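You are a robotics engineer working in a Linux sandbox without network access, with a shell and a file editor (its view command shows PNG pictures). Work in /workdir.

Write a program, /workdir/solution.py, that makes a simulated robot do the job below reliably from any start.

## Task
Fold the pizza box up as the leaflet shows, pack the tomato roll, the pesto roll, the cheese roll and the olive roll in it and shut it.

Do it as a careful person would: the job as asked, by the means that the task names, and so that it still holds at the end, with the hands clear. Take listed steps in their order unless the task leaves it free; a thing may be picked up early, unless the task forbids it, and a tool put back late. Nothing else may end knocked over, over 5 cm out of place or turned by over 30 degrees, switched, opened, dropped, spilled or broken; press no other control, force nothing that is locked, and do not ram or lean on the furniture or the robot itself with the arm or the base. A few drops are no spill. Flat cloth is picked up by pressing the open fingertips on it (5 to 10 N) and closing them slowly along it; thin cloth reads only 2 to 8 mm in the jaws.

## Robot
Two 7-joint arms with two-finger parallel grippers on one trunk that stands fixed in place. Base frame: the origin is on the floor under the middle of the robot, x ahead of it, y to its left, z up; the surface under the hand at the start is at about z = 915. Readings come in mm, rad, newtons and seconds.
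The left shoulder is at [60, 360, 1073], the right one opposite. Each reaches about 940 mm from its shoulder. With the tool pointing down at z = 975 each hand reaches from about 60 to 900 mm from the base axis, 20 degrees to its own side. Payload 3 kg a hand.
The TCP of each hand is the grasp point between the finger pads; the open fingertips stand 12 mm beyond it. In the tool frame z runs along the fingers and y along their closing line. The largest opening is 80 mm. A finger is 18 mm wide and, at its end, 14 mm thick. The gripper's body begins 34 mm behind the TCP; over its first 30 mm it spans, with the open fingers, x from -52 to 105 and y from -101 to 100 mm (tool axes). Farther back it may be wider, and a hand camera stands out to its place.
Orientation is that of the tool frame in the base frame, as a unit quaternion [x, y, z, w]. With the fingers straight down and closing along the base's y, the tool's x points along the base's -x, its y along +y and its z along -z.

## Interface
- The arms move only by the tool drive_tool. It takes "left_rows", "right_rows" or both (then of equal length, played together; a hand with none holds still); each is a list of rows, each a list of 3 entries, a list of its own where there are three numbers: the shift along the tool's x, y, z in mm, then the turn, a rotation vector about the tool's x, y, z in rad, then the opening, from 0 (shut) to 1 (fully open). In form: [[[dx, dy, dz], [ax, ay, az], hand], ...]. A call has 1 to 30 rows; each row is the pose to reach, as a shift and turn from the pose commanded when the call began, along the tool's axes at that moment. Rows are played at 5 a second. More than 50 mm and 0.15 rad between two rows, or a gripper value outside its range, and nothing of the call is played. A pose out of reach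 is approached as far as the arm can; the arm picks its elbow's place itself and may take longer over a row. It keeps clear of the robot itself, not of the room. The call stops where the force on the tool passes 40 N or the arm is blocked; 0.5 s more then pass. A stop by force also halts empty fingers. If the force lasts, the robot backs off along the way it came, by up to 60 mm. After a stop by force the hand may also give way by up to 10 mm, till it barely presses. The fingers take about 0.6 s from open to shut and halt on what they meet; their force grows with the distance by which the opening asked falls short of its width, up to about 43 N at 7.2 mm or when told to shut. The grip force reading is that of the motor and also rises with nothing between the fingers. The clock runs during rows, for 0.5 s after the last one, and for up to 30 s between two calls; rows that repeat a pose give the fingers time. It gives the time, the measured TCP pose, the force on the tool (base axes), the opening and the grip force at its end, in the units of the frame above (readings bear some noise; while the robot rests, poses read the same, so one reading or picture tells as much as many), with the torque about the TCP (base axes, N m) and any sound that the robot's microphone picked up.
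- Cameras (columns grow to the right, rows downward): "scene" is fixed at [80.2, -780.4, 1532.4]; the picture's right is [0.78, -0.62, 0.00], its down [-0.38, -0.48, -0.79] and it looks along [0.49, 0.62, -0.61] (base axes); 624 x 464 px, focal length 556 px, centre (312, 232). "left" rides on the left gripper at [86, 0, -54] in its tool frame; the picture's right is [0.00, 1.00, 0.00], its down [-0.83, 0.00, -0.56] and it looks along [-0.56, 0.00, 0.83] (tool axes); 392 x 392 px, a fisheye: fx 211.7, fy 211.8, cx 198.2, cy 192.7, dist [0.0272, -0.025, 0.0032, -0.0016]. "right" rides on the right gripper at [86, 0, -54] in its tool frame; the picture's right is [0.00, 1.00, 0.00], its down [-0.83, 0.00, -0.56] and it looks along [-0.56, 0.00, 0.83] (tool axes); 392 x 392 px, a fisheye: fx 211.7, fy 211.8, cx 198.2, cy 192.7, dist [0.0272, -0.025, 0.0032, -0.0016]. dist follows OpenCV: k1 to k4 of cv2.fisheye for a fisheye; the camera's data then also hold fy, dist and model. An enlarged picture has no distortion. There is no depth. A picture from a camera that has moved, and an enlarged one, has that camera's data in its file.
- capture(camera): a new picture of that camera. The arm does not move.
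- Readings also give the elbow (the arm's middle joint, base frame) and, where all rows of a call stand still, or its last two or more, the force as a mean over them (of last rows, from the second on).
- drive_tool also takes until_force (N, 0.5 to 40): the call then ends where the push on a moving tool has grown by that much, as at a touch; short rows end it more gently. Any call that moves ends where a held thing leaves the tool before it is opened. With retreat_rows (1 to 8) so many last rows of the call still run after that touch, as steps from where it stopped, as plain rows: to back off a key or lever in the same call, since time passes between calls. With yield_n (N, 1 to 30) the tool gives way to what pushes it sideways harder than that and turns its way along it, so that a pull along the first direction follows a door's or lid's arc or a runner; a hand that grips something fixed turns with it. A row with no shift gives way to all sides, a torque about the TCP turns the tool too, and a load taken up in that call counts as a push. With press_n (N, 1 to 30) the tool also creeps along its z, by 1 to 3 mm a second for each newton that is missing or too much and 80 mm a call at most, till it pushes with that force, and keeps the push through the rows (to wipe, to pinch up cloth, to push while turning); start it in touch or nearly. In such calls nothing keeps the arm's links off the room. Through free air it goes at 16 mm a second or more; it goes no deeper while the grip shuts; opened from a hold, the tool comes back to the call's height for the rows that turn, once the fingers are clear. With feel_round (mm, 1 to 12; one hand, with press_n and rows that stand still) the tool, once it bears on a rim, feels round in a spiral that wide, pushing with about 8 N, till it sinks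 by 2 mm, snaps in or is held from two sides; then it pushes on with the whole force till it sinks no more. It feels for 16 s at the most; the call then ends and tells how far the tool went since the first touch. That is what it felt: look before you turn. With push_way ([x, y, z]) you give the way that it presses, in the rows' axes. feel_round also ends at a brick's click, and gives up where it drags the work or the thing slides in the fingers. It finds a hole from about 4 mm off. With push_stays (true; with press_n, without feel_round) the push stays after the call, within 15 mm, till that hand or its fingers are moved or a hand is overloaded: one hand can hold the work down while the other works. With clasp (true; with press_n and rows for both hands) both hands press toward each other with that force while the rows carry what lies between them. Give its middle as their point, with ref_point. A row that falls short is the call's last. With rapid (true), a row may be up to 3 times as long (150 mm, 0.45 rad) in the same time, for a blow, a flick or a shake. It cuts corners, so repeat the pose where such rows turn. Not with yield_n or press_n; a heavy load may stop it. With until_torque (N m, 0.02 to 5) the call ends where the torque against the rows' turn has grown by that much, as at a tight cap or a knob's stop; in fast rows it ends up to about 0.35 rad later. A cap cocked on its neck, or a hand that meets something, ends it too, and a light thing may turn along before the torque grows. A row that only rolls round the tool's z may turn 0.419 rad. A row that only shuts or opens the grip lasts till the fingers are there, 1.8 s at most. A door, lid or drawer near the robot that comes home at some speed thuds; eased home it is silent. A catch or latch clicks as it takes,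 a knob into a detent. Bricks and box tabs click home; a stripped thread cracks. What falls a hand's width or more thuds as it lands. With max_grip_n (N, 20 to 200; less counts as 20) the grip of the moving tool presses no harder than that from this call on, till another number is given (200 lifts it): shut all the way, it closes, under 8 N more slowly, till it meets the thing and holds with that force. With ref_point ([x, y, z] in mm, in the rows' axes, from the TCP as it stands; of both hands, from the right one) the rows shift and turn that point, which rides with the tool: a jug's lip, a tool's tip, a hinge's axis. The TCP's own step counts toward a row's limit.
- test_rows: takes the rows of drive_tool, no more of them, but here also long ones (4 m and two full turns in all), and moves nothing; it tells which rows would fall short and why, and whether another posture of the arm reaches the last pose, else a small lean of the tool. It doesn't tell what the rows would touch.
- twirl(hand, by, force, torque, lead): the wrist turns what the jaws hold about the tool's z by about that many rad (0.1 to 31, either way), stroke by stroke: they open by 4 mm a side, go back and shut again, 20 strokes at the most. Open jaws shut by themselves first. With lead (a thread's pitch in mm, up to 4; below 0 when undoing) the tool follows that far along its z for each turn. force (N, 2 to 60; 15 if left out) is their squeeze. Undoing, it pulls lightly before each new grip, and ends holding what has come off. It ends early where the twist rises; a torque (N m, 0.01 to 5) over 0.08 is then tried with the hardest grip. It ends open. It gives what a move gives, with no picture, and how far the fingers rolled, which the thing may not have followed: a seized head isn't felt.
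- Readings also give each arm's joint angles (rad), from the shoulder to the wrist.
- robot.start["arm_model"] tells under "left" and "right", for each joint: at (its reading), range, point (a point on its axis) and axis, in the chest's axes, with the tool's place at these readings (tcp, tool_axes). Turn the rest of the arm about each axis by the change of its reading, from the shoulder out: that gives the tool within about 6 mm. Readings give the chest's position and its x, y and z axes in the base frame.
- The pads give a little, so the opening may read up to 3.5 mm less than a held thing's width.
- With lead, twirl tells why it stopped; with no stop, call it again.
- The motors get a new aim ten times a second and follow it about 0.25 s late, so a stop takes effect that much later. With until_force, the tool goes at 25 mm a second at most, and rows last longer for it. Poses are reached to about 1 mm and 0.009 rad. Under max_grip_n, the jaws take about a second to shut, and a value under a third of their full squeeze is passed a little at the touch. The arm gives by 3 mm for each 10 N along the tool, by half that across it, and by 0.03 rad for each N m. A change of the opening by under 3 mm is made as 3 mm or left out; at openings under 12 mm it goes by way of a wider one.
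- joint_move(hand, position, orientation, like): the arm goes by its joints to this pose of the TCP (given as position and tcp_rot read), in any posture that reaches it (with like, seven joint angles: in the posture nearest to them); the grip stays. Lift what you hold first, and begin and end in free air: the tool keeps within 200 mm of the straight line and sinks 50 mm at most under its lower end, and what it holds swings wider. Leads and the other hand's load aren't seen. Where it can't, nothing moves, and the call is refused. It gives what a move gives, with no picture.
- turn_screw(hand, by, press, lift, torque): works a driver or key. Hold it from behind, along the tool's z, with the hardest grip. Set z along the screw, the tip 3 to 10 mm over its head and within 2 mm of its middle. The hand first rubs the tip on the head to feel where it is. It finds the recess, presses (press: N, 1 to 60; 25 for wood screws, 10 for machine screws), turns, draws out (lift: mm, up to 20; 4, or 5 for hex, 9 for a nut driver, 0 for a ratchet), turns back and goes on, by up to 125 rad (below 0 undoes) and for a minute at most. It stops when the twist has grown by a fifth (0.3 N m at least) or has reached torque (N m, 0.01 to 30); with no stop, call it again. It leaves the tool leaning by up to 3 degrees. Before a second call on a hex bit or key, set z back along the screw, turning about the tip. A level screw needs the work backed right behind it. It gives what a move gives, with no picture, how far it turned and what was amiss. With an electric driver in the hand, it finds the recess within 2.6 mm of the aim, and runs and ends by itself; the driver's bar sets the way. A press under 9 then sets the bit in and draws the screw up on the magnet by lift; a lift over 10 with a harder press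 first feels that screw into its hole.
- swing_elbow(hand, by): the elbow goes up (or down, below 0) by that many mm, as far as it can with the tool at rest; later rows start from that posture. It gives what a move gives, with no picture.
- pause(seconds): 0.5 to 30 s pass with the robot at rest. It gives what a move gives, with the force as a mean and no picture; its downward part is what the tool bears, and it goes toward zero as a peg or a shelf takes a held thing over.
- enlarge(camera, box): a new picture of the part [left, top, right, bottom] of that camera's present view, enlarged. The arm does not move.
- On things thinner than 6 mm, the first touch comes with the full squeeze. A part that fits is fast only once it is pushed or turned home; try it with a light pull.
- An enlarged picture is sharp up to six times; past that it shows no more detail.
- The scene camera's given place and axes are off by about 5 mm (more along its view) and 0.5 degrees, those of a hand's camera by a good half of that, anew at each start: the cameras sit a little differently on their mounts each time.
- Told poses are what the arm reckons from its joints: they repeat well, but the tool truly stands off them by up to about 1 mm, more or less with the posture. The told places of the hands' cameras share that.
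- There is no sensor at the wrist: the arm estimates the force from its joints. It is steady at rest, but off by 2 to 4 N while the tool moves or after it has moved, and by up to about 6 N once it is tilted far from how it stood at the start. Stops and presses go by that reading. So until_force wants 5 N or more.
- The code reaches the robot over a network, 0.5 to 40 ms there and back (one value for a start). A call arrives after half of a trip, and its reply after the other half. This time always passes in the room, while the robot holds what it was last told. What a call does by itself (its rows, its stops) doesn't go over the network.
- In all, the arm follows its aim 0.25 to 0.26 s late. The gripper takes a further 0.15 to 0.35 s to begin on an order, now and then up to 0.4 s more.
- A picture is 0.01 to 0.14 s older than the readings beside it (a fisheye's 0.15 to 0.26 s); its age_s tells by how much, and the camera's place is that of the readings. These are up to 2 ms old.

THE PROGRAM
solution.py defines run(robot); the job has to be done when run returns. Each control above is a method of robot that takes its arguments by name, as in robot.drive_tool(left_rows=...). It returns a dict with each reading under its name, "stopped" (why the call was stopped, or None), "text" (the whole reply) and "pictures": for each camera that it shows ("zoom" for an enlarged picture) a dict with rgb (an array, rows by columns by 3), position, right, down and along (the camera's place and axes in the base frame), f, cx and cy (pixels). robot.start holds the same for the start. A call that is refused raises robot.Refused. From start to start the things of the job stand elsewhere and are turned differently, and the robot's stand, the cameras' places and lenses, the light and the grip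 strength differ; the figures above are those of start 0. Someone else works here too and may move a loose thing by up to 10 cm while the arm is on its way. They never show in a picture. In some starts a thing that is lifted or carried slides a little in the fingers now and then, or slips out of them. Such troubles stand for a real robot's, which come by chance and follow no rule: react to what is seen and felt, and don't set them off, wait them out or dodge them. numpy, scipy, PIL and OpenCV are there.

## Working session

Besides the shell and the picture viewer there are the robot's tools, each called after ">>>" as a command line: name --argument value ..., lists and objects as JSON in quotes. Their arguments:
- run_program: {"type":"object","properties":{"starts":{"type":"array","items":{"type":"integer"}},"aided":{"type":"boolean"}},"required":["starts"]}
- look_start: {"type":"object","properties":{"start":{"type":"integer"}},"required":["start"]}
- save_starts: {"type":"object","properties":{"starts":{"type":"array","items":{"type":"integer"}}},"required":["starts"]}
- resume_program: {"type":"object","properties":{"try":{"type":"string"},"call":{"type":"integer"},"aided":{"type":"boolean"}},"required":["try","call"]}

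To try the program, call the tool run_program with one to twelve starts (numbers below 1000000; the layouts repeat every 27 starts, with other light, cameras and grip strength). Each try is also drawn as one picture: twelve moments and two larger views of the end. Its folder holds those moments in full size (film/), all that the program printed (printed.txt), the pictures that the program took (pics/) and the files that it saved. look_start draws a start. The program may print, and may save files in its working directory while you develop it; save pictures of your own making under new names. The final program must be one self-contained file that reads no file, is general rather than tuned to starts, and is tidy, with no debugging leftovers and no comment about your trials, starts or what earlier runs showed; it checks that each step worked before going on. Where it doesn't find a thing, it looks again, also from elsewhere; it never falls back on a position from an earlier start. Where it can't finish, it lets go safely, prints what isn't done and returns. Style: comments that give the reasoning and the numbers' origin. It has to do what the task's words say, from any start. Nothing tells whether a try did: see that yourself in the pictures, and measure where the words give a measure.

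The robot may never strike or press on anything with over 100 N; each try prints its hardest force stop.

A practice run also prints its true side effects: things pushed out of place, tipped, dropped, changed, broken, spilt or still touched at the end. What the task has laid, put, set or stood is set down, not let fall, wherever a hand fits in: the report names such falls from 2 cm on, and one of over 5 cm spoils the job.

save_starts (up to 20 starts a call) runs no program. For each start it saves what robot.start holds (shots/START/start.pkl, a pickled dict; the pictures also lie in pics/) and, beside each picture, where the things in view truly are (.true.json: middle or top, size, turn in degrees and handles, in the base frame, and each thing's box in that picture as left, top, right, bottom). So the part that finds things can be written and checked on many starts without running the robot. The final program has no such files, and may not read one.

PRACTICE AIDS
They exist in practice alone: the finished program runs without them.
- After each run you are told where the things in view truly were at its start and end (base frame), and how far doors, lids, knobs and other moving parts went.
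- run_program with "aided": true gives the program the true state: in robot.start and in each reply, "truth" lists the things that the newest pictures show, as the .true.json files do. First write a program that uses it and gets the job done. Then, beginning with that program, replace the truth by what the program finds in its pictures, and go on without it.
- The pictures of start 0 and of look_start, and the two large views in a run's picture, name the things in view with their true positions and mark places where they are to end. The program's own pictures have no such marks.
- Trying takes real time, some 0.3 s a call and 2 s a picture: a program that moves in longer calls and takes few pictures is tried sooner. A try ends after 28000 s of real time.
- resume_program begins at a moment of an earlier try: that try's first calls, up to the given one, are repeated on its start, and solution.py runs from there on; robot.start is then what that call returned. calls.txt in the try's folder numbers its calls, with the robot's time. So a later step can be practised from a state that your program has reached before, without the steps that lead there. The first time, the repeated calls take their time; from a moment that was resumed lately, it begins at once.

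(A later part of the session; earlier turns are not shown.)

>>> run_program --starts '[17,18,19,20,21,22,23,24,25,26]'

```text
start 17: the program ran to its end; ended at 716 s after 378 calls; force stops 0; side effects: none; picture: runs/087_start17/film.png
truly, at the start (base frame, mm): pizza box middle [723.0, -224.0, 916.0], turned 175.0 degrees; tomato roll middle [565.0, 267.0, 929.0], turned 85.0 degrees; pizza box inside top [723.0, -225.0, 918.0], turned 175.0 degrees; pesto roll middle [557.0, 183.0, 929.0], turned 155.0 degrees; cheese roll middle [649.0, 259.0, 929.0], turned -135.0 degrees; olive roll middle [641.0, 175.0, 929.0], turned -65.0 degrees; small baking tin middle [603.0, 221.0, 920.0], turned 85.0 degrees; pizza box right side middle [613.0, -215.0, 916.0], turned to 0.0 degrees (shut 90.0, open 0.0); pizza box right front ear middle [623.0, -98.0, 916.0], turned to -0.0 degrees (shut 90.0, open 0.0); pizza box right back ear middle [604.0, -330.0, 916.0], turned to 0.0 degrees (shut 90.0, open 0.0); pizza box front wall middle [733.0, -108.0, 916.0], turned to -0.0 degrees (shut 90.0, open 0.0); pizza box back wall middle [714.0, -339.0, 916.0], turned to -0.0 degrees (shut 90.0, open 0.0); pizza box wall top middle [735.0, -81.0, 916.0], turned to -0.0 degrees (shut 90.0, open 0.0); pizza box inner wall middle [737.0, -54.0, 916.0], turned to 0.0 degrees (shut 90.0, open 0.0); kitchen scale tare button middle [776.0, 277.0, 934.0], slid to -0.0 (shut 0.0, open 2.0); pizza box right lid wing middle [604.0, -444.0, 916.0], turned to 0.0 degrees (shut 90.0, open 0.0)
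truly, at the end (base frame, mm): pizza box middle [577.0, -159.0, 916.0], turned 180.0 degrees; pizza box inside top [577.0, -161.0, 918.0], turned 180.0 degrees; olive roll middle [543.0, -125.0, 928.0], turned -19.0 degrees; pizza box wall top middle [577.0, -70.0, 965.0], turned to 86.7 degrees (shut 90.0, open 0.0); pizza box front wall middle [577.0, -67.0, 941.0], turned to 89.4 degrees (shut 90.0, open 0.0); pizza box inner wall middle [577.0, -74.0, 941.0], turned to 92.5 degrees (shut 90.0, open 0.0); pizza box lid middle [577.0, -166.0, 963.0], turned to 93.7 degrees (shut 90.0, open 0.0); pizza box right lid wing middle [494.0, -163.0, 944.0], turned to 89.0 degrees (shut 90.0, open 0.0); pizza box right side middle [490.0, -159.0, 941.0], turned to 89.4 degrees (shut 90.0, open 0.0); pizza box back wall middle [577.0, -252.0, 941.0], turned to 87.4 degrees (shut 90.0, open 0.0); pizza box left side middle [663.0, -159.0, 941.0], turned to 89.4 degrees (shut 90.0, open 0.0); toaster browning dial middle [777.0, 110.0, 953.0], turned to 100.0 degrees (shut 0.0, open 250.0); small baking tin middle [603.0, 221.0, 920.0], turned 85.0 degrees; toaster cancel button middle [780.0, 170.0, 953.0], slid to -0.0 (shut 0.0, open 2.0); toaster lever middle [886.0, 140.0, 1041.0], slid to -0.0 (shut 0.0, open 76.0); kitchen scale tare button middle [776.0, 277.0, 934.0], slid to -0.0 (shut 0.0, open 2.0)
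truly, parts that move: pizza box right side turns from 90 (shut) to 0 (open) degrees: 0 at the start, 0 to 101.1 on the way, 89.4 at the end; pizza box right front ear turns from 90 (shut) to 0 (open) degrees: -0 at the start, -0 to 121.9 on the way, 89.6 at the end; pizza box right back ear turns from 90 (shut) to 0 (open) degrees: 0 at the start, 0 to 151.2 on the way, 89.6 at the end; pizza box front wall turns from 90 (shut) to 0 (open) degrees: -0 at the start, -0.1 to 90.6 on the way, 89.4 at the end; pizza box back wall turns from 90 (shut) to 0 (open) degrees: -0 at the start, -2.7 to 90.5 on the way, 87.4 at the end; pizza box wall top turns from 90 (shut) to 0 (open) degrees: -0 at the start, -0 to 98.2 on the way, 86.7 at the end; pizza box inner wall turns from 90 (shut) to 0 (open) degrees: 0 at the start, 0 to 109.7 on the way, 92.5 at the end; kitchen scale tare button slides from 0 (shut) to 2 (open) mm: -0 at the start, -0 to -0 on the way, -0 at the end
The box is folded, packed and shut.

start 18: the program ran to its end; ended at 841 s after 452 calls; force stops 0; side effects: none; picture: runs/087_start18/film.png
truly, at the start (base frame, mm): pizza box middle [713.0, -111.0, 916.0], turned -166.0 degrees; tomato roll middle [664.0, 201.0, 929.0], turned -86.0 degrees; pizza box inside top [713.0, -113.0, 918.0], turned -166.0 degrees; pesto roll middle [659.0, 285.0, 929.0], turned -16.0 degrees; cheese roll middle [581.0, 196.0, 929.0], turned 54.0 degrees; olive roll middle [575.0, 280.0, 929.0], turned 124.0 degrees; small baking tin middle [620.0, 241.0, 920.0], turned -86.0 degrees; pizza box right back ear middle [633.0, -249.0, 916.0], turned to 0.0 degrees (shut 90.0, open 0.0); pizza box right side middle [605.0, -138.0,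 916.0], turned to 0.0 degrees (shut 90.0, open 0.0); pizza box back wall middle [740.0, -224.0, 916.0], turned to -0.0 degrees (shut 90.0, open 0.0); pizza box right lid wing middle [670.0, -358.0, 916.0], turned to 0.0 degrees (shut 90.0, open 0.0); toaster browning dial middle [777.0, 210.0, 953.0], turned to 100.0 degrees (shut 0.0, open 250.0); kitchen scale tare button middle [776.0, 377.0, 934.0], slid to -0.0 (shut 0.0, open 2.0); pizza box lid middle [767.0, -331.0, 916.0], turned to 0.0 degrees (shut 90.0, open 0.0); toaster lever middle [886.0, 240.0, 1041.0], slid to -0.0 (shut 0.0, open 76.0); cracker box flap middle [658.0, -560.0, 1125.0], turned to -0.0 degrees (shut 0.0, open 190.0)
truly, at the end (base frame, mm): pizza box middle [591.0, -68.0, 916.0], turned 179.0 degrees; pizza box inside top [591.0, -69.0, 918.0], turned 179.0 degrees; olive roll middle [560.0, -34.0, 928.0], turned 168.0 degrees; pizza box lid middle [591.0, -75.0, 963.0], turned to 93.3 degrees (shut 90.0, open 0.0); pizza box right lid wing middle [509.0, -71.0, 945.0], turned to 90.7 degrees (shut 90.0, open 0.0); pizza box right side middle [504.0, -67.0, 941.0], turned to 89.3 degrees (shut 90.0, open 0.0); pizza box back wall middle [590.0, -160.0, 941.0], turned to 87.4 degrees (shut 90.0, open 0.0); pizza box wall top middle [592.0, 21.0, 965.0], turned to 87.8 degrees (shut 90.0, open 0.0); pizza box left lid wing middle [673.0, -73.0, 945.0], turned to 90.6 degrees (shut 90.0, open 0.0); pizza box inner wall middle [592.0, 17.0, 941.0], turned to 91.4 degrees (shut 90.0, open 0.0); pizza box left side middle [678.0, -69.0, 941.0], turned to 89.3 degrees (shut 90.0, open 0.0); pizza box front wall middle [592.0, 24.0, 941.0], turned to 89.4 degrees (shut 90.0, open 0.0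); small baking tin middle [620.0, 241.0, 920.0], turned -86.0 degrees; kitchen scale tare button middle [776.0, 377.0, 934.0], slid to -0.0 (shut 0.0, open 2.0); dishwasher heat dry button middle [498.0, -217.0, 803.0], slid to -0.0 (shut 0.0, open 2.0); toaster browning dial middle [777.0, 210.0, 953.0], turned to 100.0 degrees (shut 0.0, open 250.0)
truly, parts that move: pizza box right back ear turns from 90 (shut) to 0 (open) degrees: 0 at the start, 0 to 151.4 on the way, 89.5 at the end; pizza box right side turns from 90 (shut) to 0 (open) degrees: 0 at the start, -0.1 to 100 on the way, 89.3 at the end; pizza box back wall turns from 90 (shut) to 0 (open) degrees: -0 at the start, -2.7 to 90.5 on the way, 87.4 at the end; pizza box right lid wing turns from 90 (shut) to 0 (open) degrees: 0 at the start, 0 to 158.4 on the way, 90.7 at the end; toaster browning dial turns from 0 (shut) to 250 (open) degrees: 100 at the start, 100 to 100 on the way, 100 at the end; kitchen scale tare button slides from 0 (shut) to 2 (open) mm: -0 at the start, -0 to -0 on the way, -0 at the end; pizza box lid turns from 90 (shut) to 0 (open) degrees: 0 at the start, -3.5 to 93.3 on the way, 93.3 at the end; toaster lever slides from 0 (shut) to 76 (open) mm: -0 at the start, -0 to -0 on the way, -0 at the end
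The box is folded, packed and shut.

start 19: the program ran to its end; ended at 715 s after 375 calls; force stops 0; side effects: none; picture: runs/087_start19/film.png
truly, at the start (base frame, mm): pizza box middle [682.0, -88.0, 916.0], turned -178.0 degrees; tomato roll middle [673.0, 309.0, 929.0], turned -2.0 degrees; pizza box inside top [682.0, -90.0, 918.0], turned -178.0 degrees; pesto roll middle [589.0, 311.0, 929.0], turned 68.0 degrees; cheese roll middle [671.0, 225.0, 929.0], turned 138.0 degrees; olive roll middle [587.0, 227.0, 929.0], turned -152.0 degrees; pizza box right side middle [571.0, -92.0, 916.0], turned to 0.0 degrees (shut 90.0, open 0.0); pizza box right front ear middle [567.0, 25.0, 916.0], turned to -0.0 degrees (shut 90.0, open 0.0); pizza box right back ear middle [576.0, -207.0, 916.0], turned to 0.0 degrees (shut 90.0, open 0.0); pizza box front wall middle [678.0, 28.0, 916.0], turned to -0.0 degrees (shut 90.0, open 0.0); pizza box back wall middle [686.0, -204.0, 916.0], turned to -0.0 degrees (shut 90.0, open 0.0); pizza box wall top middle [676.0, 55.0, 916.0], turned to -0.0 degrees (shut 90.0, open 0.0); pizza box inner wall middle [675.0, 82.0, 916.0], turned to 0.0 degrees (shut 90.0, open 0.0); pizza box left side middle [793.0, -84.0, 916.0], turned to 0.0 degrees (shut 90.0, open 0.0); small baking tin middle [630.0, 268.0, 920.0], turned -2.0 degrees; pizza box left front ear middle [788.0, 34.0, 916.0], turned to -0.0 degrees (shut 90.0, open 0.0)
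truly, at the end (base frame, mm): pizza box middle [591.0, -70.0, 916.0], turned -180.0 degrees; tomato roll middle [624.0, -105.0, 928.0], turned 43.0 degrees; pizza box inside top [591.0, -72.0, 918.0], turned -180.0 degrees; olive roll middle [558.0, -37.0, 928.0], turned -108.0 degrees; pizza box lid middle [591.0, -77.0, 963.0], turned to 93.6 degrees (shut 90.0, open 0.0); pizza box right lid wing middle [508.0, -75.0, 944.0], turned to 88.9 degrees (shut 90.0, open 0.0); pizza box right side middle [504.0, -70.0, 941.0], turned to 89.4 degrees (shut 90.0, open 0.0); pizza box back wall middle [591.0, -163.0, 941.0], turned to 87.4 degrees (shut 90.0, open 0.0); pizza box wall top middle [591.0, 18.0, 965.0], turned to 87.2 degrees (shut 90.0, open 0.0); pizza box inner wall middle [591.0, 14.0, 941.0], turned to 91.9 degrees (shut 90.0, open 0.0); pizza box left side middle [677.0, -70.0, 941.0], turned to 89.4 degrees (shut 90.0, open 0.0); pizza box front wall middle [591.0, 22.0, 941.0], turned to 89.4 degrees (shut 90.0, open 0.0); small baking tin middle [630.0, 268.0, 920.0], turned -2.0 degrees; kitchen scale tare button middle [776.0, 377.0, 934.0], slid to -0.0 (shut 0.0, open 2.0); dishwasher normal button middle [498.0, -281.0, 803.0], slid to -0.0 (shut 0.0, open 2.0); toaster browning dial middle [777.0, 210.0, 953.0], turned to 100.0 degrees (shut 0.0, open 250.0)
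truly, parts that move: pizza box right side turns from 90 (shut) to 0 (open) degrees: 0 at the start, 0 to 100.8 on the way, 89.4 at the end; pizza box right front ear turns from 90 (shut) to 0 (open) degrees: -0 at the start, -0 to 126.6 on the way, 89.6 at the end; pizza box right back ear turns from 90 (shut) to 0 (open) degrees: 0 at the start, 0 to 151.2 on the way, 89.5 at the end; pizza box front wall turns from 90 (shut) to 0 (open) degrees: -0 at the start, -0.1 to 90.6 on the way, 89.4 at the end; pizza box back wall turns from 90 (shut) to 0 (open) degrees: -0 at the start, -5.6 to 90.5 on the way, 87.4 at the end; pizza box wall top turns from 90 (shut) to 0 (open) degrees: -0 at the start, -0.3 to 98.2 on the way, 87.2 at the end; pizza box inner wall turns from 90 (shut) to 0 (open) degrees: 0 at the start, -0.4 to 108.1 on the way, 91.9 at the end; pizza box left side turns from 90 (shut) to 0 (open) degrees: 0 at the start, 0 to 135.8 on the way, 89.4 at the end
The box is folded, packed and shut.

start 20: the program ran to its end; ended at 701 s after 384 calls; force stops 0; side effects: none; picture: runs/087_start20/film.png
truly, at the start (base frame, mm): pizza box middle [752.0, -278.0, 916.0], turned 180.0 degrees; tomato roll middle [758.0, 86.0, 929.0], turned -89.0 degrees; pizza box inside top [752.0, -280.0, 918.0], turned 180.0 degrees; pesto roll middle [756.0, 170.0, 929.0], turned -19.0 degrees; cheese roll middle [674.0, 84.0, 929.0], turned 51.0 degrees; olive roll middle [672.0, 168.0, 929.0], turned 121.0 degrees; small baking tin middle [715.0, 127.0, 920.0], turned -89.0 degrees; kitchen scale tare button middle [876.0, 227.0, 934.0], slid to -0.0 (shut 0.0, open 2.0); toaster browning dial middle [877.0, 60.0, 953.0],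 turned to 100.0 degrees (shut 0.0, open 250.0); toaster lever middle [986.0, 90.0, 1041.0], slid to -0.0 (shut 0.0, open 76.0); pizza box right side middle [641.0, -278.0, 916.0], turned to 0.0 degrees (shut 90.0, open 0.0); pizza box right front ear middle [642.0, -160.0, 916.0], turned to -0.0 degrees (shut 90.0, open 0.0); pizza box inner wall middle [752.0, -108.0, 916.0], turned to 0.0 degrees (shut 90.0, open 0.0); kitchen scale middle [960.0, 285.0, 924.0], turned -88.0 degrees; toaster middle [1017.0, 90.0, 1010.0], turned -90.0 degrees; pizza box wall top middle [752.0, -135.0, 916.0], turned to -0.0 degrees (shut 90.0, open 0.0)
truly, at the end (base frame, mm): pizza box middle [689.0, -105.0, 916.0], turned 179.0 degrees; pizza box inside top [689.0, -106.0, 918.0], turned 179.0 degrees; cheese roll middle [722.0, -139.0, 928.0], turned 96.0 degrees; olive roll middle [659.0, -69.0, 928.0], turned 166.0 degrees; pizza box wall top middle [691.0, -16.0, 965.0], turned to 88.6 degrees (shut 90.0, open 0.0); pizza box front wall middle [691.0, -13.0, 941.0], turned to 89.4 degrees (shut 90.0, open 0.0); pizza box inner wall middle [691.0, -20.0, 941.0], turned to 90.5 degrees (shut 90.0, open 0.0); small baking tin middle [715.0, 127.0, 920.0], turned -89.0 degrees; pizza box lid middle [689.0, -112.0, 963.0], turned to 93.6 degrees (shut 90.0, open 0.0); pizza box right lid wing middle [606.0, -107.0, 944.0], turned to 88.5 degrees (shut 90.0, open 0.0); pizza box right side middle [602.0, -103.0, 941.0], turned to 89.4 degrees (shut 90.0, open 0.0); pizza box back wall middle [686.0, -197.0, 941.0], turned to 87.4 degrees (shut 90.0, open 0.0); pizza box left back ear middle [746.0, -195.0, 941.0], turned to 89.5 degrees (shut 90.0, open 0.0); pizza box left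 side middle [775.0, -107.0, 941.0], turned to 89.4 degrees (shut 90.0, open 0.0); toaster browning dial middle [877.0, 60.0, 953.0], turned to 100.0 degrees (shut 0.0, open 250.0); kitchen scale tare button middle [876.0, 227.0, 934.0], slid to -0.0 (shut 0.0, open 2.0)
truly, parts that move: kitchen scale tare button slides from 0 (shut) to 2 (open) mm: -0 at the start, -0 to -0 on the way, -0 at the end; toaster browning dial turns from 0 (shut) to 250 (open) degrees: 100 at the start, 100 to 100 on the way, 100 at the end; toaster lever slides from 0 (shut) to 76 (open) mm: -0 at the start, -0 to -0 on the way, -0 at the end; pizza box right side turns from 90 (shut) to 0 (open) degrees: 0 at the start, 0 to 100.8 on the way, 89.4 at the end; pizza box right front ear turns from 90 (shut) to 0 (open) degrees: -0 at the start, -0 to 120.4 on the way, 89.6 at the end; pizza box inner wall turns from 90 (shut) to 0 (open) degrees: 0 at the start, 0 to 107.8 on the way, 90.5 at the end; pizza box wall top turns from 90 (shut) to 0 (open) degrees: -0 at the start, -0 to 97.9 on the way, 88.6 at the end; pizza box right back ear turns from 90 (shut) to 0 (open) degrees: 0 at the start, 0 to 150.9 on the way, 89.5 at the end
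The box is folded, packed and shut.

start 21: the program ran to its end; ended at 775 s after 416 calls; force stops 0; side effects: none; picture: runs/087_start21/film.png
truly, at the start (base frame, mm): pizza box middle [703.0, -195.0, 916.0], turned 174.0 degrees; tomato roll middle [698.0, 83.0, 929.0], turned -94.0 degrees; pizza box inside top [703.0, -196.0, 918.0], turned 174.0 degrees; pesto roll middle [704.0, 166.0, 929.0], turned -24.0 degrees; cheese roll middle [615.0, 88.0, 929.0], turned 46.0 degrees; olive roll middle [620.0, 172.0, 929.0], turned 116.0 degrees; pizza box right back ear middle [581.0, -297.0, 916.0], turned to 0.0 degrees (shut 90.0, open 0.0); pizza box right side middle [593.0, -182.0, 916.0], turned to 0.0 degrees (shut 90.0, open 0.0); small baking tin middle [659.0, 127.0, 920.0], turned -94.0 degrees; kitchen scale tare button middle [826.0, 277.0, 934.0], slid to -0.0 (shut 0.0, open 2.0); pizza box back wall middle [690.0, -310.0, 916.0], turned to -0.0 degrees (shut 90.0, open 0.0); pizza box right lid wing middle [578.0, -412.0, 916.0], turned to 0.0 degrees (shut 90.0, open 0.0); pizza box right front ear middle [606.0, -66.0, 916.0], turned to -0.0 degrees (shut 90.0, open 0.0); toaster browning dial middle [827.0, 110.0, 953.0], turned to 100.0 degrees (shut 0.0, open 250.0); pizza box lid middle [678.0, -419.0, 916.0], turned to 0.0 degrees (shut 90.0, open 0.0); pizza box front wall middle [715.0, -79.0, 916.0], turned to -0.0 degrees (shut 90.0, open 0.0)
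truly, at the end (base frame, mm): pizza box middle [627.0, -108.0, 916.0], turned 178.0 degrees; pizza box inside top [627.0, -110.0, 918.0], turned 178.0 degrees; olive roll middle [658.0, -142.0, 928.0], turned 160.0 degrees; pizza box wall top middle [629.0, -19.0, 965.0], turned to 88.3 degrees (shut 90.0, open 0.0); pizza box front wall middle [629.0, -16.0, 941.0], turned to 89.4 degrees (shut 90.0, open 0.0); pizza box inner wall middle [629.0, -23.0, 941.0], turned to 90.8 degrees (shut 90.0, open 0.0); pizza box lid flap middle [629.0, -28.0, 943.0], turned to 86.3 degrees (shut 90.0, open 0.0); small baking tin middle [659.0, 127.0, 920.0], turned -94.0 degrees; pizza box lid middle [626.0, -115.0, 963.0], turned to 93.3 degrees (shut 90.0, open 0.0); pizza box right lid wing middle [545.0, -110.0, 945.0], turned to 92.2 degrees (shut 90.0, open 0.0); pizza box right side middle [540.0, -105.0, 941.0], turned to 89.3 degrees (shut 90.0, open 0.0); pizza box back wall middle [624.0, -201.0, 941.0], turned to 87.4 degrees (shut 90.0, open 0.0); pizza box left side middle [713.0, -110.0, 941.0], turned to 89.3 degrees (shut 90.0, open 0.0); toaster browning dial middle [827.0, 110.0, 953.0], turned to 100.0 degrees (shut 0.0, open 250.0); pizza box left back ear middle [684.0, -198.0, 941.0], turned to 89.5 degrees (shut 90.0, open 0.0); toaster lever middle [936.0, 140.0, 1041.0], slid to -0.0 (shut 0.0, open 76.0)
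truly, parts that move: pizza box right back ear turns from 90 (shut) to 0 (open) degrees: 0 at the start, 0 to 150 on the way, 89.5 at the end; pizza box right side turns from 90 (shut) to 0 (open) degrees: 0 at the start, 0 to 99.3 on the way, 89.3 at the end; kitchen scale tare button slides from 0 (shut) to 2 (open) mm: -0 at the start, -0 to -0 on the way, -0 at the end; pizza box back wall turns from 90 (shut) to 0 (open) degrees: -0 at the start, -2.6 to 90.5 on the way, 87.4 at the end; pizza box right lid wing turns from 90 (shut) to 0 (open) degrees: 0 at the start, -0.2 to 160.5 on the way, 92.2 at the end; pizza box right front ear turns from 90 (shut) to 0 (open) degrees: -0 at the start, -0 to 123.6 on the way, 89.6 at the end; toaster browning dial turns from 0 (shut) to 250 (open) degrees: 100 at the start, 100 to 100 on the way, 100 at the end; pizza box lid turns from 90 (shut) to 0 (open) degrees: 0 at the start, -3.4 to 93.3 on the way, 93.3 at the end
pack the olive roll: the right hand can't reach its pose
pack the olive roll: the right hand can't reach its pose
The box is folded, packed and shut.

start 22: the program ran to its end; ended at 732 s after 387 calls; force stops 0; side effects: none; picture: runs/087_start22/film.png
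truly, at the start (base frame, mm): pizza box middle [672.0, -189.0, 916.0], turned -166.0 degrees; tomato roll middle [721.0, 137.0, 929.0], turned -88.0 degrees; pizza box inside top [672.0, -191.0, 918.0], turned -166.0 degrees; pesto roll middle [719.0, 221.0, 929.0], turned -18.0 degrees; cheese roll middle [637.0, 135.0, 929.0], turned 52.0 degrees; olive roll middle [635.0, 219.0, 929.0], turned 122.0 degrees; pizza box right front ear middle [536.0, -103.0, 916.0], turned to -0.0 degrees (shut 90.0, open 0.0); pizza box right side middle [565.0, -216.0, 916.0], turned to 0.0 degrees (shut 90.0, open 0.0); small baking tin middle [678.0, 178.0, 920.0], turned -88.0 degrees; pizza box front wall middle [644.0, -77.0, 916.0], turned to -0.0 degrees (shut 90.0, open 0.0); pizza box wall top middle [637.0, -51.0, 916.0], turned to -0.0 degrees (shut 90.0, open 0.0); pizza box inner wall middle [630.0, -24.0, 916.0], turned to 0.0 degrees (shut 90.0, open 0.0); pizza box right back ear middle [593.0, -328.0, 916.0], turned to 0.0 degrees (shut 90.0, open 0.0); pizza box back wall middle [700.0, -302.0, 916.0], turned to -0.0 degrees (shut 90.0, open 0.0); pizza box left front ear middle [750.0, -48.0, 916.0], turned to -0.0 degrees (shut 90.0, open 0.0); toaster browning dial middle [827.0, 160.0, 953.0], turned to 100.0 degrees (shut 0.0, open 250.0)
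truly, at the end (base frame, mm): pizza box middle [624.0, -112.0, 916.0], turned -179.0 degrees; pizza box inside top [624.0, -114.0, 918.0], turned -179.0 degrees; olive roll middle [590.0, -79.0, 928.0], turned 164.0 degrees; pizza box wall top middle [622.0, -23.0, 965.0], turned to 87.9 degrees (shut 90.0, open 0.0); pizza box front wall middle [622.0, -20.0, 941.0], turned to 89.4 degrees (shut 90.0, open 0.0); pizza box inner wall middle [623.0, -27.0, 941.0], turned to 91.3 degrees (shut 90.0, open 0.0); pizza box lid middle [624.0, -119.0, 963.0], turned to 93.5 degrees (shut 90.0, open 0.0); small baking tin middle [678.0, 178.0, 920.0], turned -88.0 degrees; pizza box right lid wing middle [542.0, -118.0, 944.0], turned to 89.8 degrees (shut 90.0, open 0.0); pizza box right side middle [537.0, -114.0, 941.0], turned to 89.3 degrees (shut 90.0, open 0.0); pizza box back wall middle [626.0, -205.0, 941.0], turned to 87.4 degrees (shut 90.0, open 0.0); pizza box left side middle [711.0, -110.0, 941.0], turned to 89.4 degrees (shut 90.0, open 0.0); toaster browning dial middle [827.0, 160.0, 953.0], turned to 100.0 degrees (shut 0.0, open 250.0); toaster lever middle [936.0, 190.0, 1041.0], slid to -0.0 (shut 0.0, open 76.0); kitchen scale tare button middle [826.0, 327.0, 934.0], slid to -0.0 (shut 0.0, open 2.0); toaster middle [967.0, 190.0, 1010.0], turned -90.0 degrees
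truly, parts that move: pizza box right front ear turns from 90 (shut) to 0 (open) degrees: -0 at the start, -0 to 121.9 on the way, 89.6 at the end; pizza box right side turns from 90 (shut) to 0 (open) degrees: 0 at the start, -0.2 to 100.5 on the way, 89.3 at the end; pizza box front wall turns from 90 (shut) to 0 (open) degrees: -0 at the start, -0 to 90.7 on the way, 89.4 at the end; pizza box wall top turns from 90 (shut) to 0 (open) degrees: -0 at the start, -0.1 to 98.1 on the way, 87.9 at the end; pizza box inner wall turns from 90 (shut) to 0 (open) degrees: 0 at the start, -0.2 to 107.3 on the way, 91.3 at the end; pizza box right back ear turns from 90 (shut) to 0 (open) degrees: 0 at the start, 0 to 151.8 on the way, 89.5 at the end; pizza box back wall turns from 90 (shut) to 0 (open) degrees: -0 at the start, -5 to 90.5 on the way, 87.4 at the end; pizza box left front ear turns from 90 (shut) to 0 (open) degrees: -0 at the start, -1.9 to 127.6 on the way, 89.6 at the end
The box is folded, packed and shut.

start 23: the program ran to its end; ended at 735 s after 387 calls; force stops 0; side effects: none; picture: runs/087_start23/film.png
truly, at the start (base frame, mm): pizza box middle [648.0, -166.0, 916.0], turned -170.0 degrees; tomato roll middle [608.0, 216.0, 929.0], turned 79.0 degrees; pizza box inside top [649.0, -167.0, 918.0], turned -170.0 degrees; pesto roll middle [591.0, 133.0, 929.0], turned 149.0 degrees; cheese roll middle [690.0, 199.0, 929.0], turned -141.0 degrees; olive roll middle [674.0, 117.0, 929.0], turned -71.0 degrees; small baking tin middle [641.0, 166.0, 920.0], turned 79.0 degrees; pizza box right side middle [540.0, -185.0, 916.0], turned to 0.0 degrees (shut 90.0, open 0.0); pizza box right front ear middle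 [519.0, -70.0, 916.0], turned to -0.0 degrees (shut 90.0, open 0.0); pizza box front wall middle [628.0, -52.0, 916.0], turned to -0.0 degrees (shut 90.0, open 0.0); pizza box wall top middle [623.0, -25.0, 916.0], turned to -0.0 degrees (shut 90.0, open 0.0); pizza box right back ear middle [560.0, -299.0, 916.0], turned to 0.0 degrees (shut 90.0, open 0.0); pizza box inner wall middle [619.0, 2.0, 916.0], turned to 0.0 degrees (shut 90.0, open 0.0); pizza box back wall middle [669.0, -280.0, 916.0], turned to -0.0 degrees (shut 90.0, open 0.0); toaster browning dial middle [777.0, 160.0, 953.0], turned to 100.0 degrees (shut 0.0, open 250.0); pizza box left side middle [757.0, -146.0, 916.0], turned to 0.0 degrees (shut 90.0, open 0.0)
truly, at the end (base frame, mm): pizza box middle [574.0, -106.0, 916.0], turned -178.0 degrees; pizza box inside top [574.0, -108.0, 918.0], turned -178.0 degrees; olive roll middle [538.0, -75.0, 928.0], turned -24.0 degrees; pizza box wall top middle [571.0, -18.0, 965.0], turned to 88.6 degrees (shut 90.0, open 0.0); pizza box front wall middle [571.0, -15.0, 941.0], turned to 89.4 degrees (shut 90.0, open 0.0); pizza box inner wall middle [571.0, -22.0, 941.0], turned to 90.6 degrees (shut 90.0, open 0.0); pizza box lid middle [574.0, -113.0, 963.0], turned to 93.5 degrees (shut 90.0, open 0.0); small baking tin middle [641.0, 166.0, 920.0], turned 79.0 degrees; pizza box right lid wing middle [492.0, -113.0, 944.0], turned to 91.0 degrees (shut 90.0, open 0.0); pizza box right side middle [487.0, -109.0, 941.0], turned to 89.3 degrees (shut 90.0, open 0.0); pizza box back wall middle [577.0, -199.0, 941.0], turned to 87.4 degrees (shut 90.0, open 0.0); pizza box left side middle [661.0, -104.0, 941.0], turned to 89.4 degrees (shut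 90.0, open 0.0); toaster browning dial middle [777.0, 160.0, 953.0], turned to 100.0 degrees (shut 0.0, open 250.0); toaster lever middle [886.0, 190.0, 1041.0], slid to -0.0 (shut 0.0, open 76.0); kitchen scale tare button middle [776.0, 327.0, 934.0], slid to -0.0 (shut 0.0, open 2.0); toaster middle [917.0, 190.0, 1010.0], turned -90.0 degrees
truly, parts that move: pizza box right side turns from 90 (shut) to 0 (open) degrees: 0 at the start, -0.2 to 100.8 on the way, 89.3 at the end; pizza box right front ear turns from 90 (shut) to 0 (open) degrees: -0 at the start, -0 to 122.6 on the way, 89.6 at the end; pizza box front wall turns from 90 (shut) to 0 (open) degrees: -0 at the start, -0.1 to 90.6 on the way, 89.4 at the end; pizza box wall top turns from 90 (shut) to 0 (open) degrees: -0 at the start, -0 to 98.2 on the way, 88.6 at the end; pizza box right back ear turns from 90 (shut) to 0 (open) degrees: 0 at the start, 0 to 153.5 on the way, 89.5 at the end; pizza box inner wall turns from 90 (shut) to 0 (open) degrees: 0 at the start, 0 to 107.3 on the way, 90.6 at the end; pizza box back wall turns from 90 (shut) to 0 (open) degrees: -0 at the start, -2.7 to 90.5 on the way, 87.4 at the end; toaster browning dial turns from 0 (shut) to 250 (open) degrees: 100 at the start, 100 to 100 on the way, 100 at the end
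The box is folded, packed and shut.

start 24: the program ran to its end; ended at 715 s after 383 calls; force stops 0; side effects: none; picture: runs/087_start24/film.png
truly, at the start (base frame, mm): pizza box middle [708.0, -196.0, 916.0], turned -175.0 degrees; tomato roll middle [711.0, 208.0, 929.0], turned 98.0 degrees; pizza box inside top [708.0, -197.0, 918.0], turned -175.0 degrees; pesto roll middle [723.0, 125.0, 929.0], turned 168.0 degrees; cheese roll middle [794.0, 220.0, 929.0], turned -122.0 degrees; olive roll middle [806.0, 137.0, 929.0], turned -52.0 degrees; pizza box right side middle [598.0, -205.0, 916.0], turned to 0.0 degrees (shut 90.0, open 0.0); pizza box right front ear middle [588.0, -88.0, 916.0], turned to -0.0 degrees (shut 90.0, open 0.0); small baking tin middle [759.0, 172.0, 920.0], turned 98.0 degrees; pizza box right back ear middle [608.0, -320.0, 916.0], turned to 0.0 degrees (shut 90.0, open 0.0); pizza box front wall middle [698.0, -80.0, 916.0], turned to -0.0 degrees (shut 90.0, open 0.0); pizza box wall top middle [696.0, -53.0, 916.0], turned to -0.0 degrees (shut 90.0, open 0.0); pizza box inner wall middle [694.0, -26.0, 916.0], turned to 0.0 degrees (shut 90.0, open 0.0); pizza box back wall middle [718.0, -311.0, 916.0], turned to -0.0 degrees (shut 90.0, open 0.0); pizza box right lid wing middle [627.0, -433.0, 916.0], turned to 0.0 degrees (shut 90.0, open 0.0); toaster browning dial middle [877.0, 160.0, 953.0], turned to 100.0 degrees (shut 0.0, open 250.0)
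truly, at the end (base frame, mm): pizza box middle [689.0, -86.0, 916.0], turned 178.0 degrees; pizza box inside top [689.0, -87.0, 918.0], turned 178.0 degrees; olive roll middle [723.0, -122.0, 928.0], turned -4.0 degrees; pizza box wall top middle [692.0, 3.0, 965.0], turned to 88.5 degrees (shut 90.0, open 0.0); pizza box front wall middle [692.0, 6.0, 941.0], turned to 89.4 degrees (shut 90.0, open 0.0); pizza box inner wall middle [692.0, -1.0, 941.0], turned to 90.7 degrees (shut 90.0, open 0.0); pizza box lid middle [689.0, -93.0, 963.0], turned to 93.5 degrees (shut 90.0, open 0.0); pizza box right lid wing middle [607.0, -87.0, 944.0], turned to 90.2 degrees (shut 90.0, open 0.0); pizza box right side middle [603.0, -83.0, 941.0], turned to 89.3 degrees (shut 90.0, open 0.0); small baking tin middle [759.0, 172.0, 920.0], turned 98.0 degrees; pizza box back wall middle [687.0, -178.0, 941.0], turned to 87.4 degrees (shut 90.0, open 0.0); pizza box left side middle [776.0, -88.0, 941.0], turned to 89.4 degrees (shut 90.0, open 0.0); toaster browning dial middle [877.0, 160.0, 953.0], turned to 100.0 degrees (shut 0.0, open 250.0); toaster lever middle [986.0, 190.0, 1041.0], slid to -0.0 (shut 0.0, open 76.0); kitchen scale tare button middle [876.0, 327.0, 934.0], slid to -0.0 (shut 0.0, open 2.0); toaster middle [1017.0, 190.0, 1010.0], turned -90.0 degrees
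truly, parts that move: pizza box right side turns from 90 (shut) to 0 (open) degrees: 0 at the start, -0.8 to 100.7 on the way, 89.3 at the end; pizza box right front ear turns from 90 (shut) to 0 (open) degrees: -0 at the start, -0 to 122.6 on the way, 89.6 at the end; pizza box right back ear turns from 90 (shut) to 0 (open) degrees: 0 at the start, 0 to 150.5 on the way, 89.5 at the end; pizza box front wall turns from 90 (shut) to 0 (open) degrees: -0 at the start, -0.1 to 90.6 on the way, 89.4 at the end; pizza box wall top turns from 90 (shut) to 0 (open) degrees: -0 at the start, -0 to 98.3 on the way, 88.5 at the end; pizza box inner wall turns from 90 (shut) to 0 (open) degrees: 0 at the start, 0 to 107.8 on the way, 90.7 at the end; pizza box back wall turns from 90 (shut) to 0 (open) degrees: -0 at the start, -2.7 to 90.5 on the way, 87.4 at the end; pizza box right lid wing turns from 90 (shut) to 0 (open) degrees: 0 at the start, 0 to 157.6 on the way, 90.2 at the end
The box is folded, packed and shut.

start 25: the program ran to its end; ended at 707 s after 380 calls; force stops 0; side effects: none; picture: runs/087_start25/film.png
truly, at the start (base frame, mm): pizza box middle [607.0, -256.0, 916.0], turned -170.0 degrees; tomato roll middle [643.0, 19.0, 929.0], turned -93.0 degrees; pizza box inside top [607.0, -257.0, 918.0], turned -170.0 degrees; pesto roll middle [648.0, 102.0, 929.0], turned -23.0 degrees; cheese roll middle [559.0, 23.0, 929.0], turned 47.0 degrees; olive roll middle [564.0, 107.0, 929.0], turned 117.0 degrees; small baking tin middle [604.0, 63.0, 920.0], turned -93.0 degrees; pizza box right side middle [497.0, -274.0, 916.0], turned to 0.0 degrees (shut 90.0, open 0.0); pizza box right back ear middle [517.0, -388.0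, 916.0], turned to 0.0 degrees (shut 90.0, open 0.0); pizza box back wall middle [626.0, -370.0, 916.0], turned to -0.0 degrees (shut 90.0, open 0.0); toaster browning dial middle [777.0, 60.0, 953.0], turned to 100.0 degrees (shut 0.0, open 250.0); pizza box right front ear middle [478.0, -159.0, 916.0], turned to -0.0 degrees (shut 90.0, open 0.0); pizza box front wall middle [587.0, -142.0, 916.0], turned to -0.0 degrees (shut 90.0, open 0.0); pizza box right lid wing middle [546.0, -499.0, 916.0], turned to 0.0 degrees (shut 90.0, open 0.0); pizza box left side middle [716.0, -237.0, 916.0], turned to 0.0 degrees (shut 90.0, open 0.0); pizza box wall top middle [582.0, -115.0, 916.0], turned to -0.0 degrees (shut 90.0, open 0.0)
truly, at the end (base frame, mm): pizza box middle [589.0, -171.0, 916.0], turned 179.0 degrees; tomato roll middle [622.0, -207.0, 928.0], turned -49.0 degrees; pizza box inside top [589.0, -173.0, 918.0], turned 179.0 degrees; olive roll middle [559.0, -136.0, 928.0], turned 161.0 degrees; pizza box wall top middle [591.0, -83.0, 965.0], turned to 86.9 degrees (shut 90.0, open 0.0); pizza box front wall middle [591.0, -79.0, 941.0], turned to 89.4 degrees (shut 90.0, open 0.0); pizza box inner wall middle [591.0, -87.0, 941.0], turned to 92.2 degrees (shut 90.0, open 0.0); small baking tin middle [604.0, 63.0, 920.0], turned -93.0 degrees; pizza box lid middle [589.0, -178.0, 963.0], turned to 93.5 degrees (shut 90.0, open 0.0); pizza box right lid wing middle [507.0, -173.0, 944.0], turned to 90.8 degrees (shut 90.0, open 0.0); pizza box right side middle [502.0, -169.0, 941.0], turned to 89.4 degrees (shut 90.0, open 0.0); pizza box back wall middle [587.0, -264.0, 941.0], turned to 87.4 degrees (shut 90.0, open 0.0); pizza box left side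 middle [676.0, -174.0, 941.0], turned to 89.4 degrees (shut 90.0, open 0.0); pizza box left back ear middle [646.0, -261.0, 941.0], turned to 89.5 degrees (shut 90.0, open 0.0); toaster browning dial middle [777.0, 60.0, 953.0], turned to 100.0 degrees (shut 0.0, open 250.0); toaster lever middle [886.0, 90.0, 1041.0], slid to -0.0 (shut 0.0, open 76.0)
truly, parts that move: pizza box right side turns from 90 (shut) to 0 (open) degrees: 0 at the start, 0 to 100.8 on the way, 89.4 at the end; pizza box right back ear turns from 90 (shut) to 0 (open) degrees: 0 at the start, 0 to 150.5 on the way, 89.5 at the end; pizza box back wall turns from 90 (shut) to 0 (open) degrees: -0 at the start, -2.7 to 90.5 on the way, 87.4 at the end; toaster browning dial turns from 0 (shut) to 250 (open) degrees: 100 at the start, 100 to 100 on the way, 100 at the end; pizza box right front ear turns from 90 (shut) to 0 (open) degrees: -0 at the start, -0 to 124.2 on the way, 89.6 at the end; pizza box front wall turns from 90 (shut) to 0 (open) degrees: -0 at the start, -0 to 90.6 on the way, 89.4 at the end; pizza box right lid wing turns from 90 (shut) to 0 (open) degrees: 0 at the start, 0 to 158.3 on the way, 90.8 at the end; pizza box left side turns from 90 (shut) to 0 (open) degrees: 0 at the start, 0 to 135.8 on the way, 89.4 at the end
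The box is folded, packed and shut.

start 26: the program ran to its end; ended at 762 s after 403 calls; force stops 0; side effects: none; picture: runs/087_start26/film.png
truly, at the start (base frame, mm): pizza box middle [722.0, -220.0, 916.0], turned -160.0 degrees; tomato roll middle [686.0, 175.0, 929.0], turned 73.0 degrees; pizza box inside top [722.0, -221.0, 918.0], turned -160.0 degrees; pesto roll middle [661.0, 94.0, 929.0], turned 143.0 degrees; cheese roll middle [767.0, 150.0, 929.0], turned -147.0 degrees; olive roll middle [742.0, 69.0, 929.0], turned -77.0 degrees; pizza box right front ear middle [577.0, -148.0, 916.0], turned to -0.0 degrees (shut 90.0, open 0.0); pizza box right side middle [618.0, -258.0, 916.0], turned to 0.0 degrees (shut 90.0, open 0.0); pizza box front wall middle [682.0, -111.0, 916.0], turned to -0.0 degrees (shut 90.0, open 0.0); pizza box wall top middle [672.0, -85.0, 916.0], turned to -0.0 degrees (shut 90.0, open 0.0); pizza box inner wall middle [663.0, -60.0, 916.0], turned to 0.0 degrees (shut 90.0, open 0.0); pizza box right back ear middle [658.0, -366.0, 916.0], turned to 0.0 degrees (shut 90.0, open 0.0); pizza box left front ear middle [785.0, -71.0, 916.0], turned to -0.0 degrees (shut 90.0, open 0.0); pizza box back wall middle [761.0, -329.0, 916.0], turned to -0.0 degrees (shut 90.0, open 0.0); small baking tin middle [714.0, 122.0, 920.0], turned 73.0 degrees; pizza box left side middle [826.0, -182.0, 916.0], turned to 0.0 degrees (shut 90.0, open 0.0)
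truly, at the end (base frame, mm): pizza box middle [689.0, -131.0, 916.0], turned 178.0 degrees; pizza box inside top [689.0, -132.0, 918.0], turned 178.0 degrees; pesto roll middle [722.0, -168.0, 928.0], turned -174.0 degrees; cheese roll middle [721.0, -100.0, 928.0], turned 166.0 degrees; olive roll middle [655.0, -99.0, 928.0], turned -34.0 degrees; pizza box wall top middle [692.0, -42.0, 965.0], turned to 86.5 degrees (shut 90.0, open 0.0); pizza box front wall middle [692.0, -39.0, 941.0], turned to 89.4 degrees (shut 90.0, open 0.0); pizza box inner wall middle [691.0, -46.0, 941.0], turned to 92.6 degrees (shut 90.0, open 0.0); small baking tin middle [714.0, 122.0, 920.0], turned 73.0 degrees; pizza box lid middle [689.0, -138.0, 963.0], turned to 93.8 degrees (shut 90.0, open 0.0); pizza box right lid wing middle [606.0, -132.0, 944.0], turned to 88.0 degrees (shut 90.0, open 0.0); pizza box right side middle [602.0, -128.0, 941.0], turned to 89.4 degrees (shut 90.0, open 0.0); pizza box back wall middle [686.0, -223.0, 941.0], turned to 87.4 degrees (shut 90.0, open 0.0); pizza box left side middle [775.0, -133.0, 941.0], turned to 89.4 degrees (shut 90.0, open 0.0); toaster browning dial middle [877.0, 110.0, 953.0], turned to 100.0 degrees (shut 0.0, open 250.0); toaster cancel button middle [880.0, 170.0, 953.0], slid to -0.0 (shut 0.0, open 2.0)
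truly, parts that move: pizza box right front ear turns from 90 (shut) to 0 (open) degrees: -0 at the start, -0 to 123.7 on the way, 89.6 at the end; pizza box right side turns from 90 (shut) to 0 (open) degrees: 0 at the start, -0.4 to 101.5 on the way, 89.4 at the end; pizza box front wall turns from 90 (shut) to 0 (open) degrees: -0 at the start, -0 to 90.7 on the way, 89.4 at the end; pizza box wall top turns from 90 (shut) to 0 (open) degrees: -0 at the start, -0 to 97.8 on the way, 86.5 at the end; pizza box inner wall turns from 90 (shut) to 0 (open) degrees: 0 at the start, -0.1 to 107.2 on the way, 92.6 at the end; pizza box right back ear turns from 90 (shut) to 0 (open) degrees: 0 at the start, 0 to 151 on the way, 89.5 at the end; pizza box left front ear turns from 90 (shut) to 0 (open) degrees: -0 at the start, -0.6 to 129.7 on the way, 89.6 at the end; pizza box back wall turns from 90 (shut) to 0 (open) degrees: -0 at the start, -2.7 to 90.5 on the way, 87.4 at the end
The box is folded, packed and shut.
```

View /workdir/runs/087_start21/film.png

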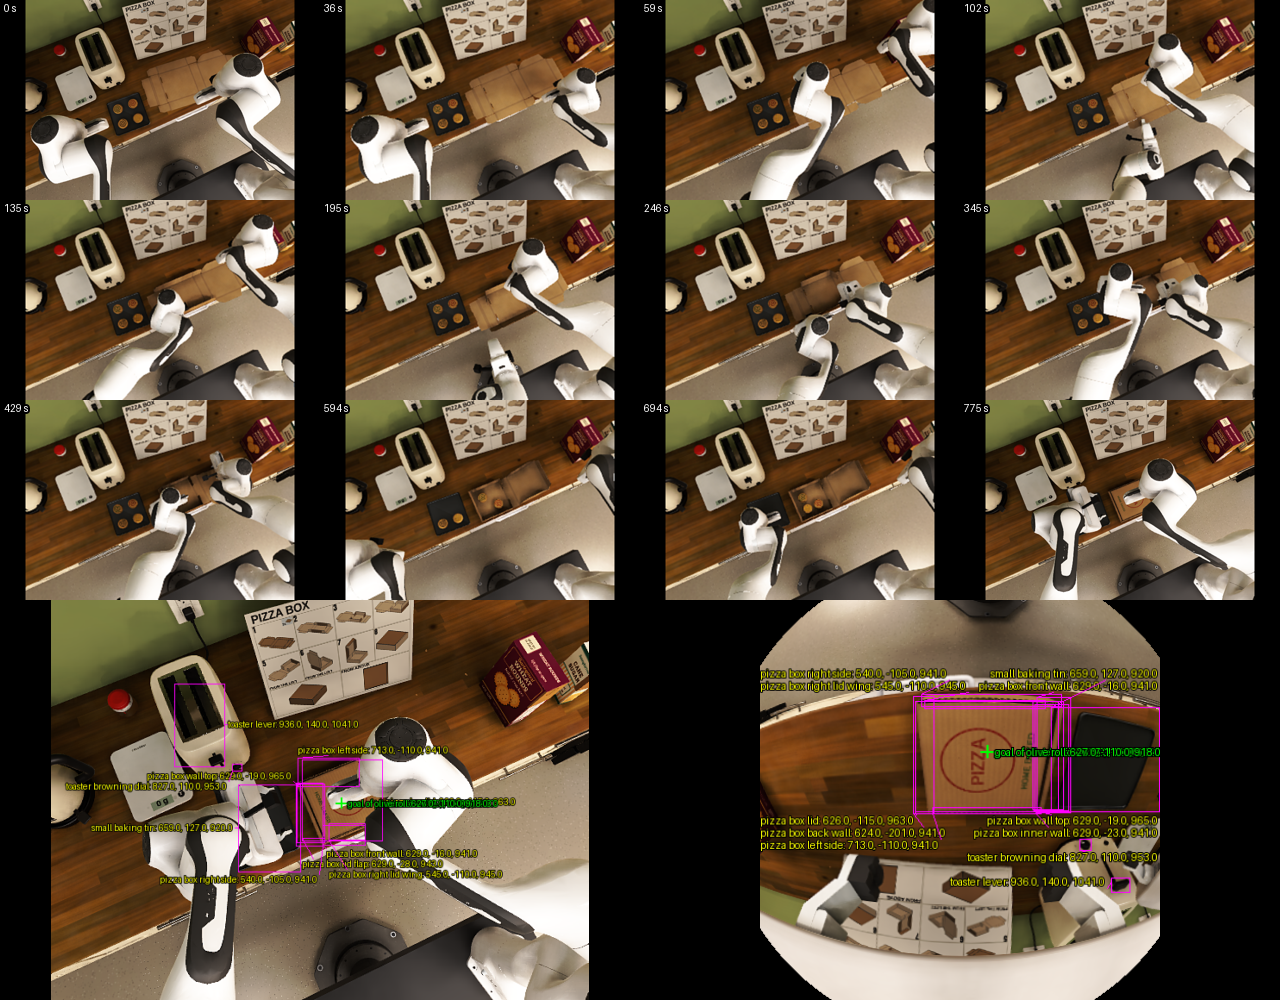

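View /workdir/runs/087_start18/film.png

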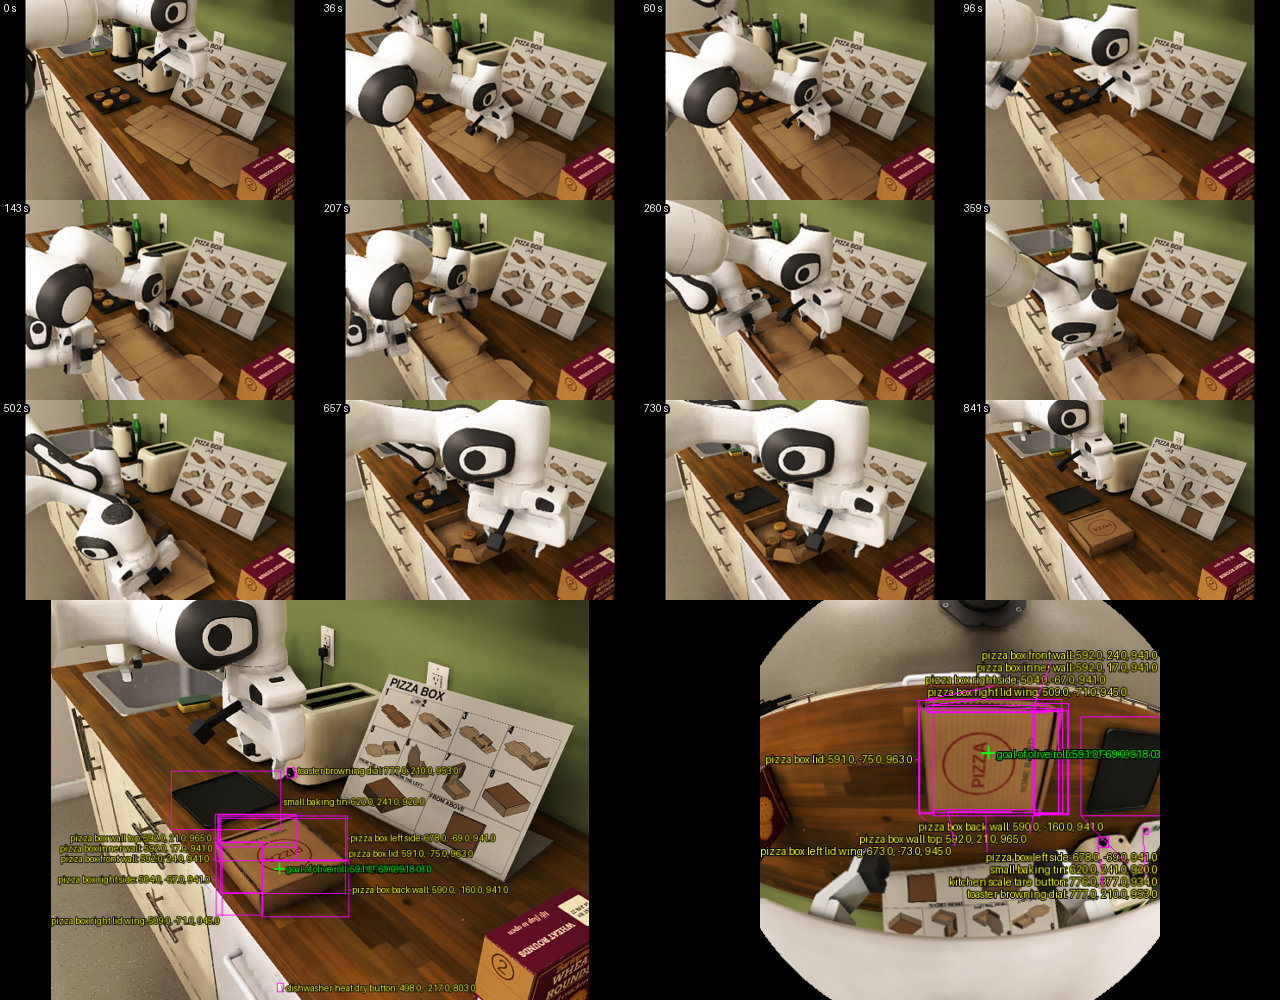

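```bash
cd /workdir && cp solution.py bak/solution_087_clean.py && ls runs/087_start21 && sed -n 355,420p runs/087_start21/calls.txt | cut -c1-220
```

```text
calls.txt
film
film.png
pics
printed.txt
solution.py
355 659.1 s capture
356 661.3 s drive_tool
357 665.9 s drive_tool
358 667.6 s drive_tool
359 668.4 s drive_tool
360 669.1 s drive_tool
361 673.3 s drive_tool
362 674.6 s drive_tool
363 675.3 s drive_tool
364 676.0 s drive_tool
365 677.5 s drive_tool
366 678.2 s drive_tool
367 681.1 s drive_tool
368 681.1 s capture
369 684.2 s drive_tool
370 686.7 s drive_tool
371 686.7 s capture
372 687.5 s drive_tool
373 689.0 s drive_tool
374 690.3 s drive_tool
375 690.3 s capture
376 691.6 s drive_tool
377 691.7 s capture
378 692.4 s drive_tool
379 693.9 s drive_tool
380 694.9 s drive_tool
381 696.0 s drive_tool
382 697.0 s pause
383 697.9 s drive_tool
384 698.9 s pause
385 705.4 s drive_tool
386 707.0 s drive_tool
387 708.7 s drive_tool
388 709.9 s drive_tool
389 713.5 s drive_tool
390 716.4 s drive_tool
391 716.4 s capture
392 718.9 s drive_tool
393 718.9 s capture
394 723.7 s drive_tool
395 728.4 s drive_tool
396 729.5 s drive_tool
397 733.2 s drive_tool
398 735.6 s drive_tool
399 739.9 s drive_tool
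400 743.1 s drive_tool
401 746.7 s drive_tool
402 748.6 s drive_tool
403 750.7 s drive_tool
404 752.8 s drive_tool
405 754.3 s drive_tool
406 755.4 s drive_tool
407 759.1 s drive_tool
408 761.2 s drive_tool
409 762.8 s drive_tool
410 764.7 s drive_tool
411 769.0 s drive_tool
412 770.9 s drive_tool
413 772.6 s drive_tool
414 772.7 s capture
415 774.7 s drive_tool
416 774.7 s capture
```

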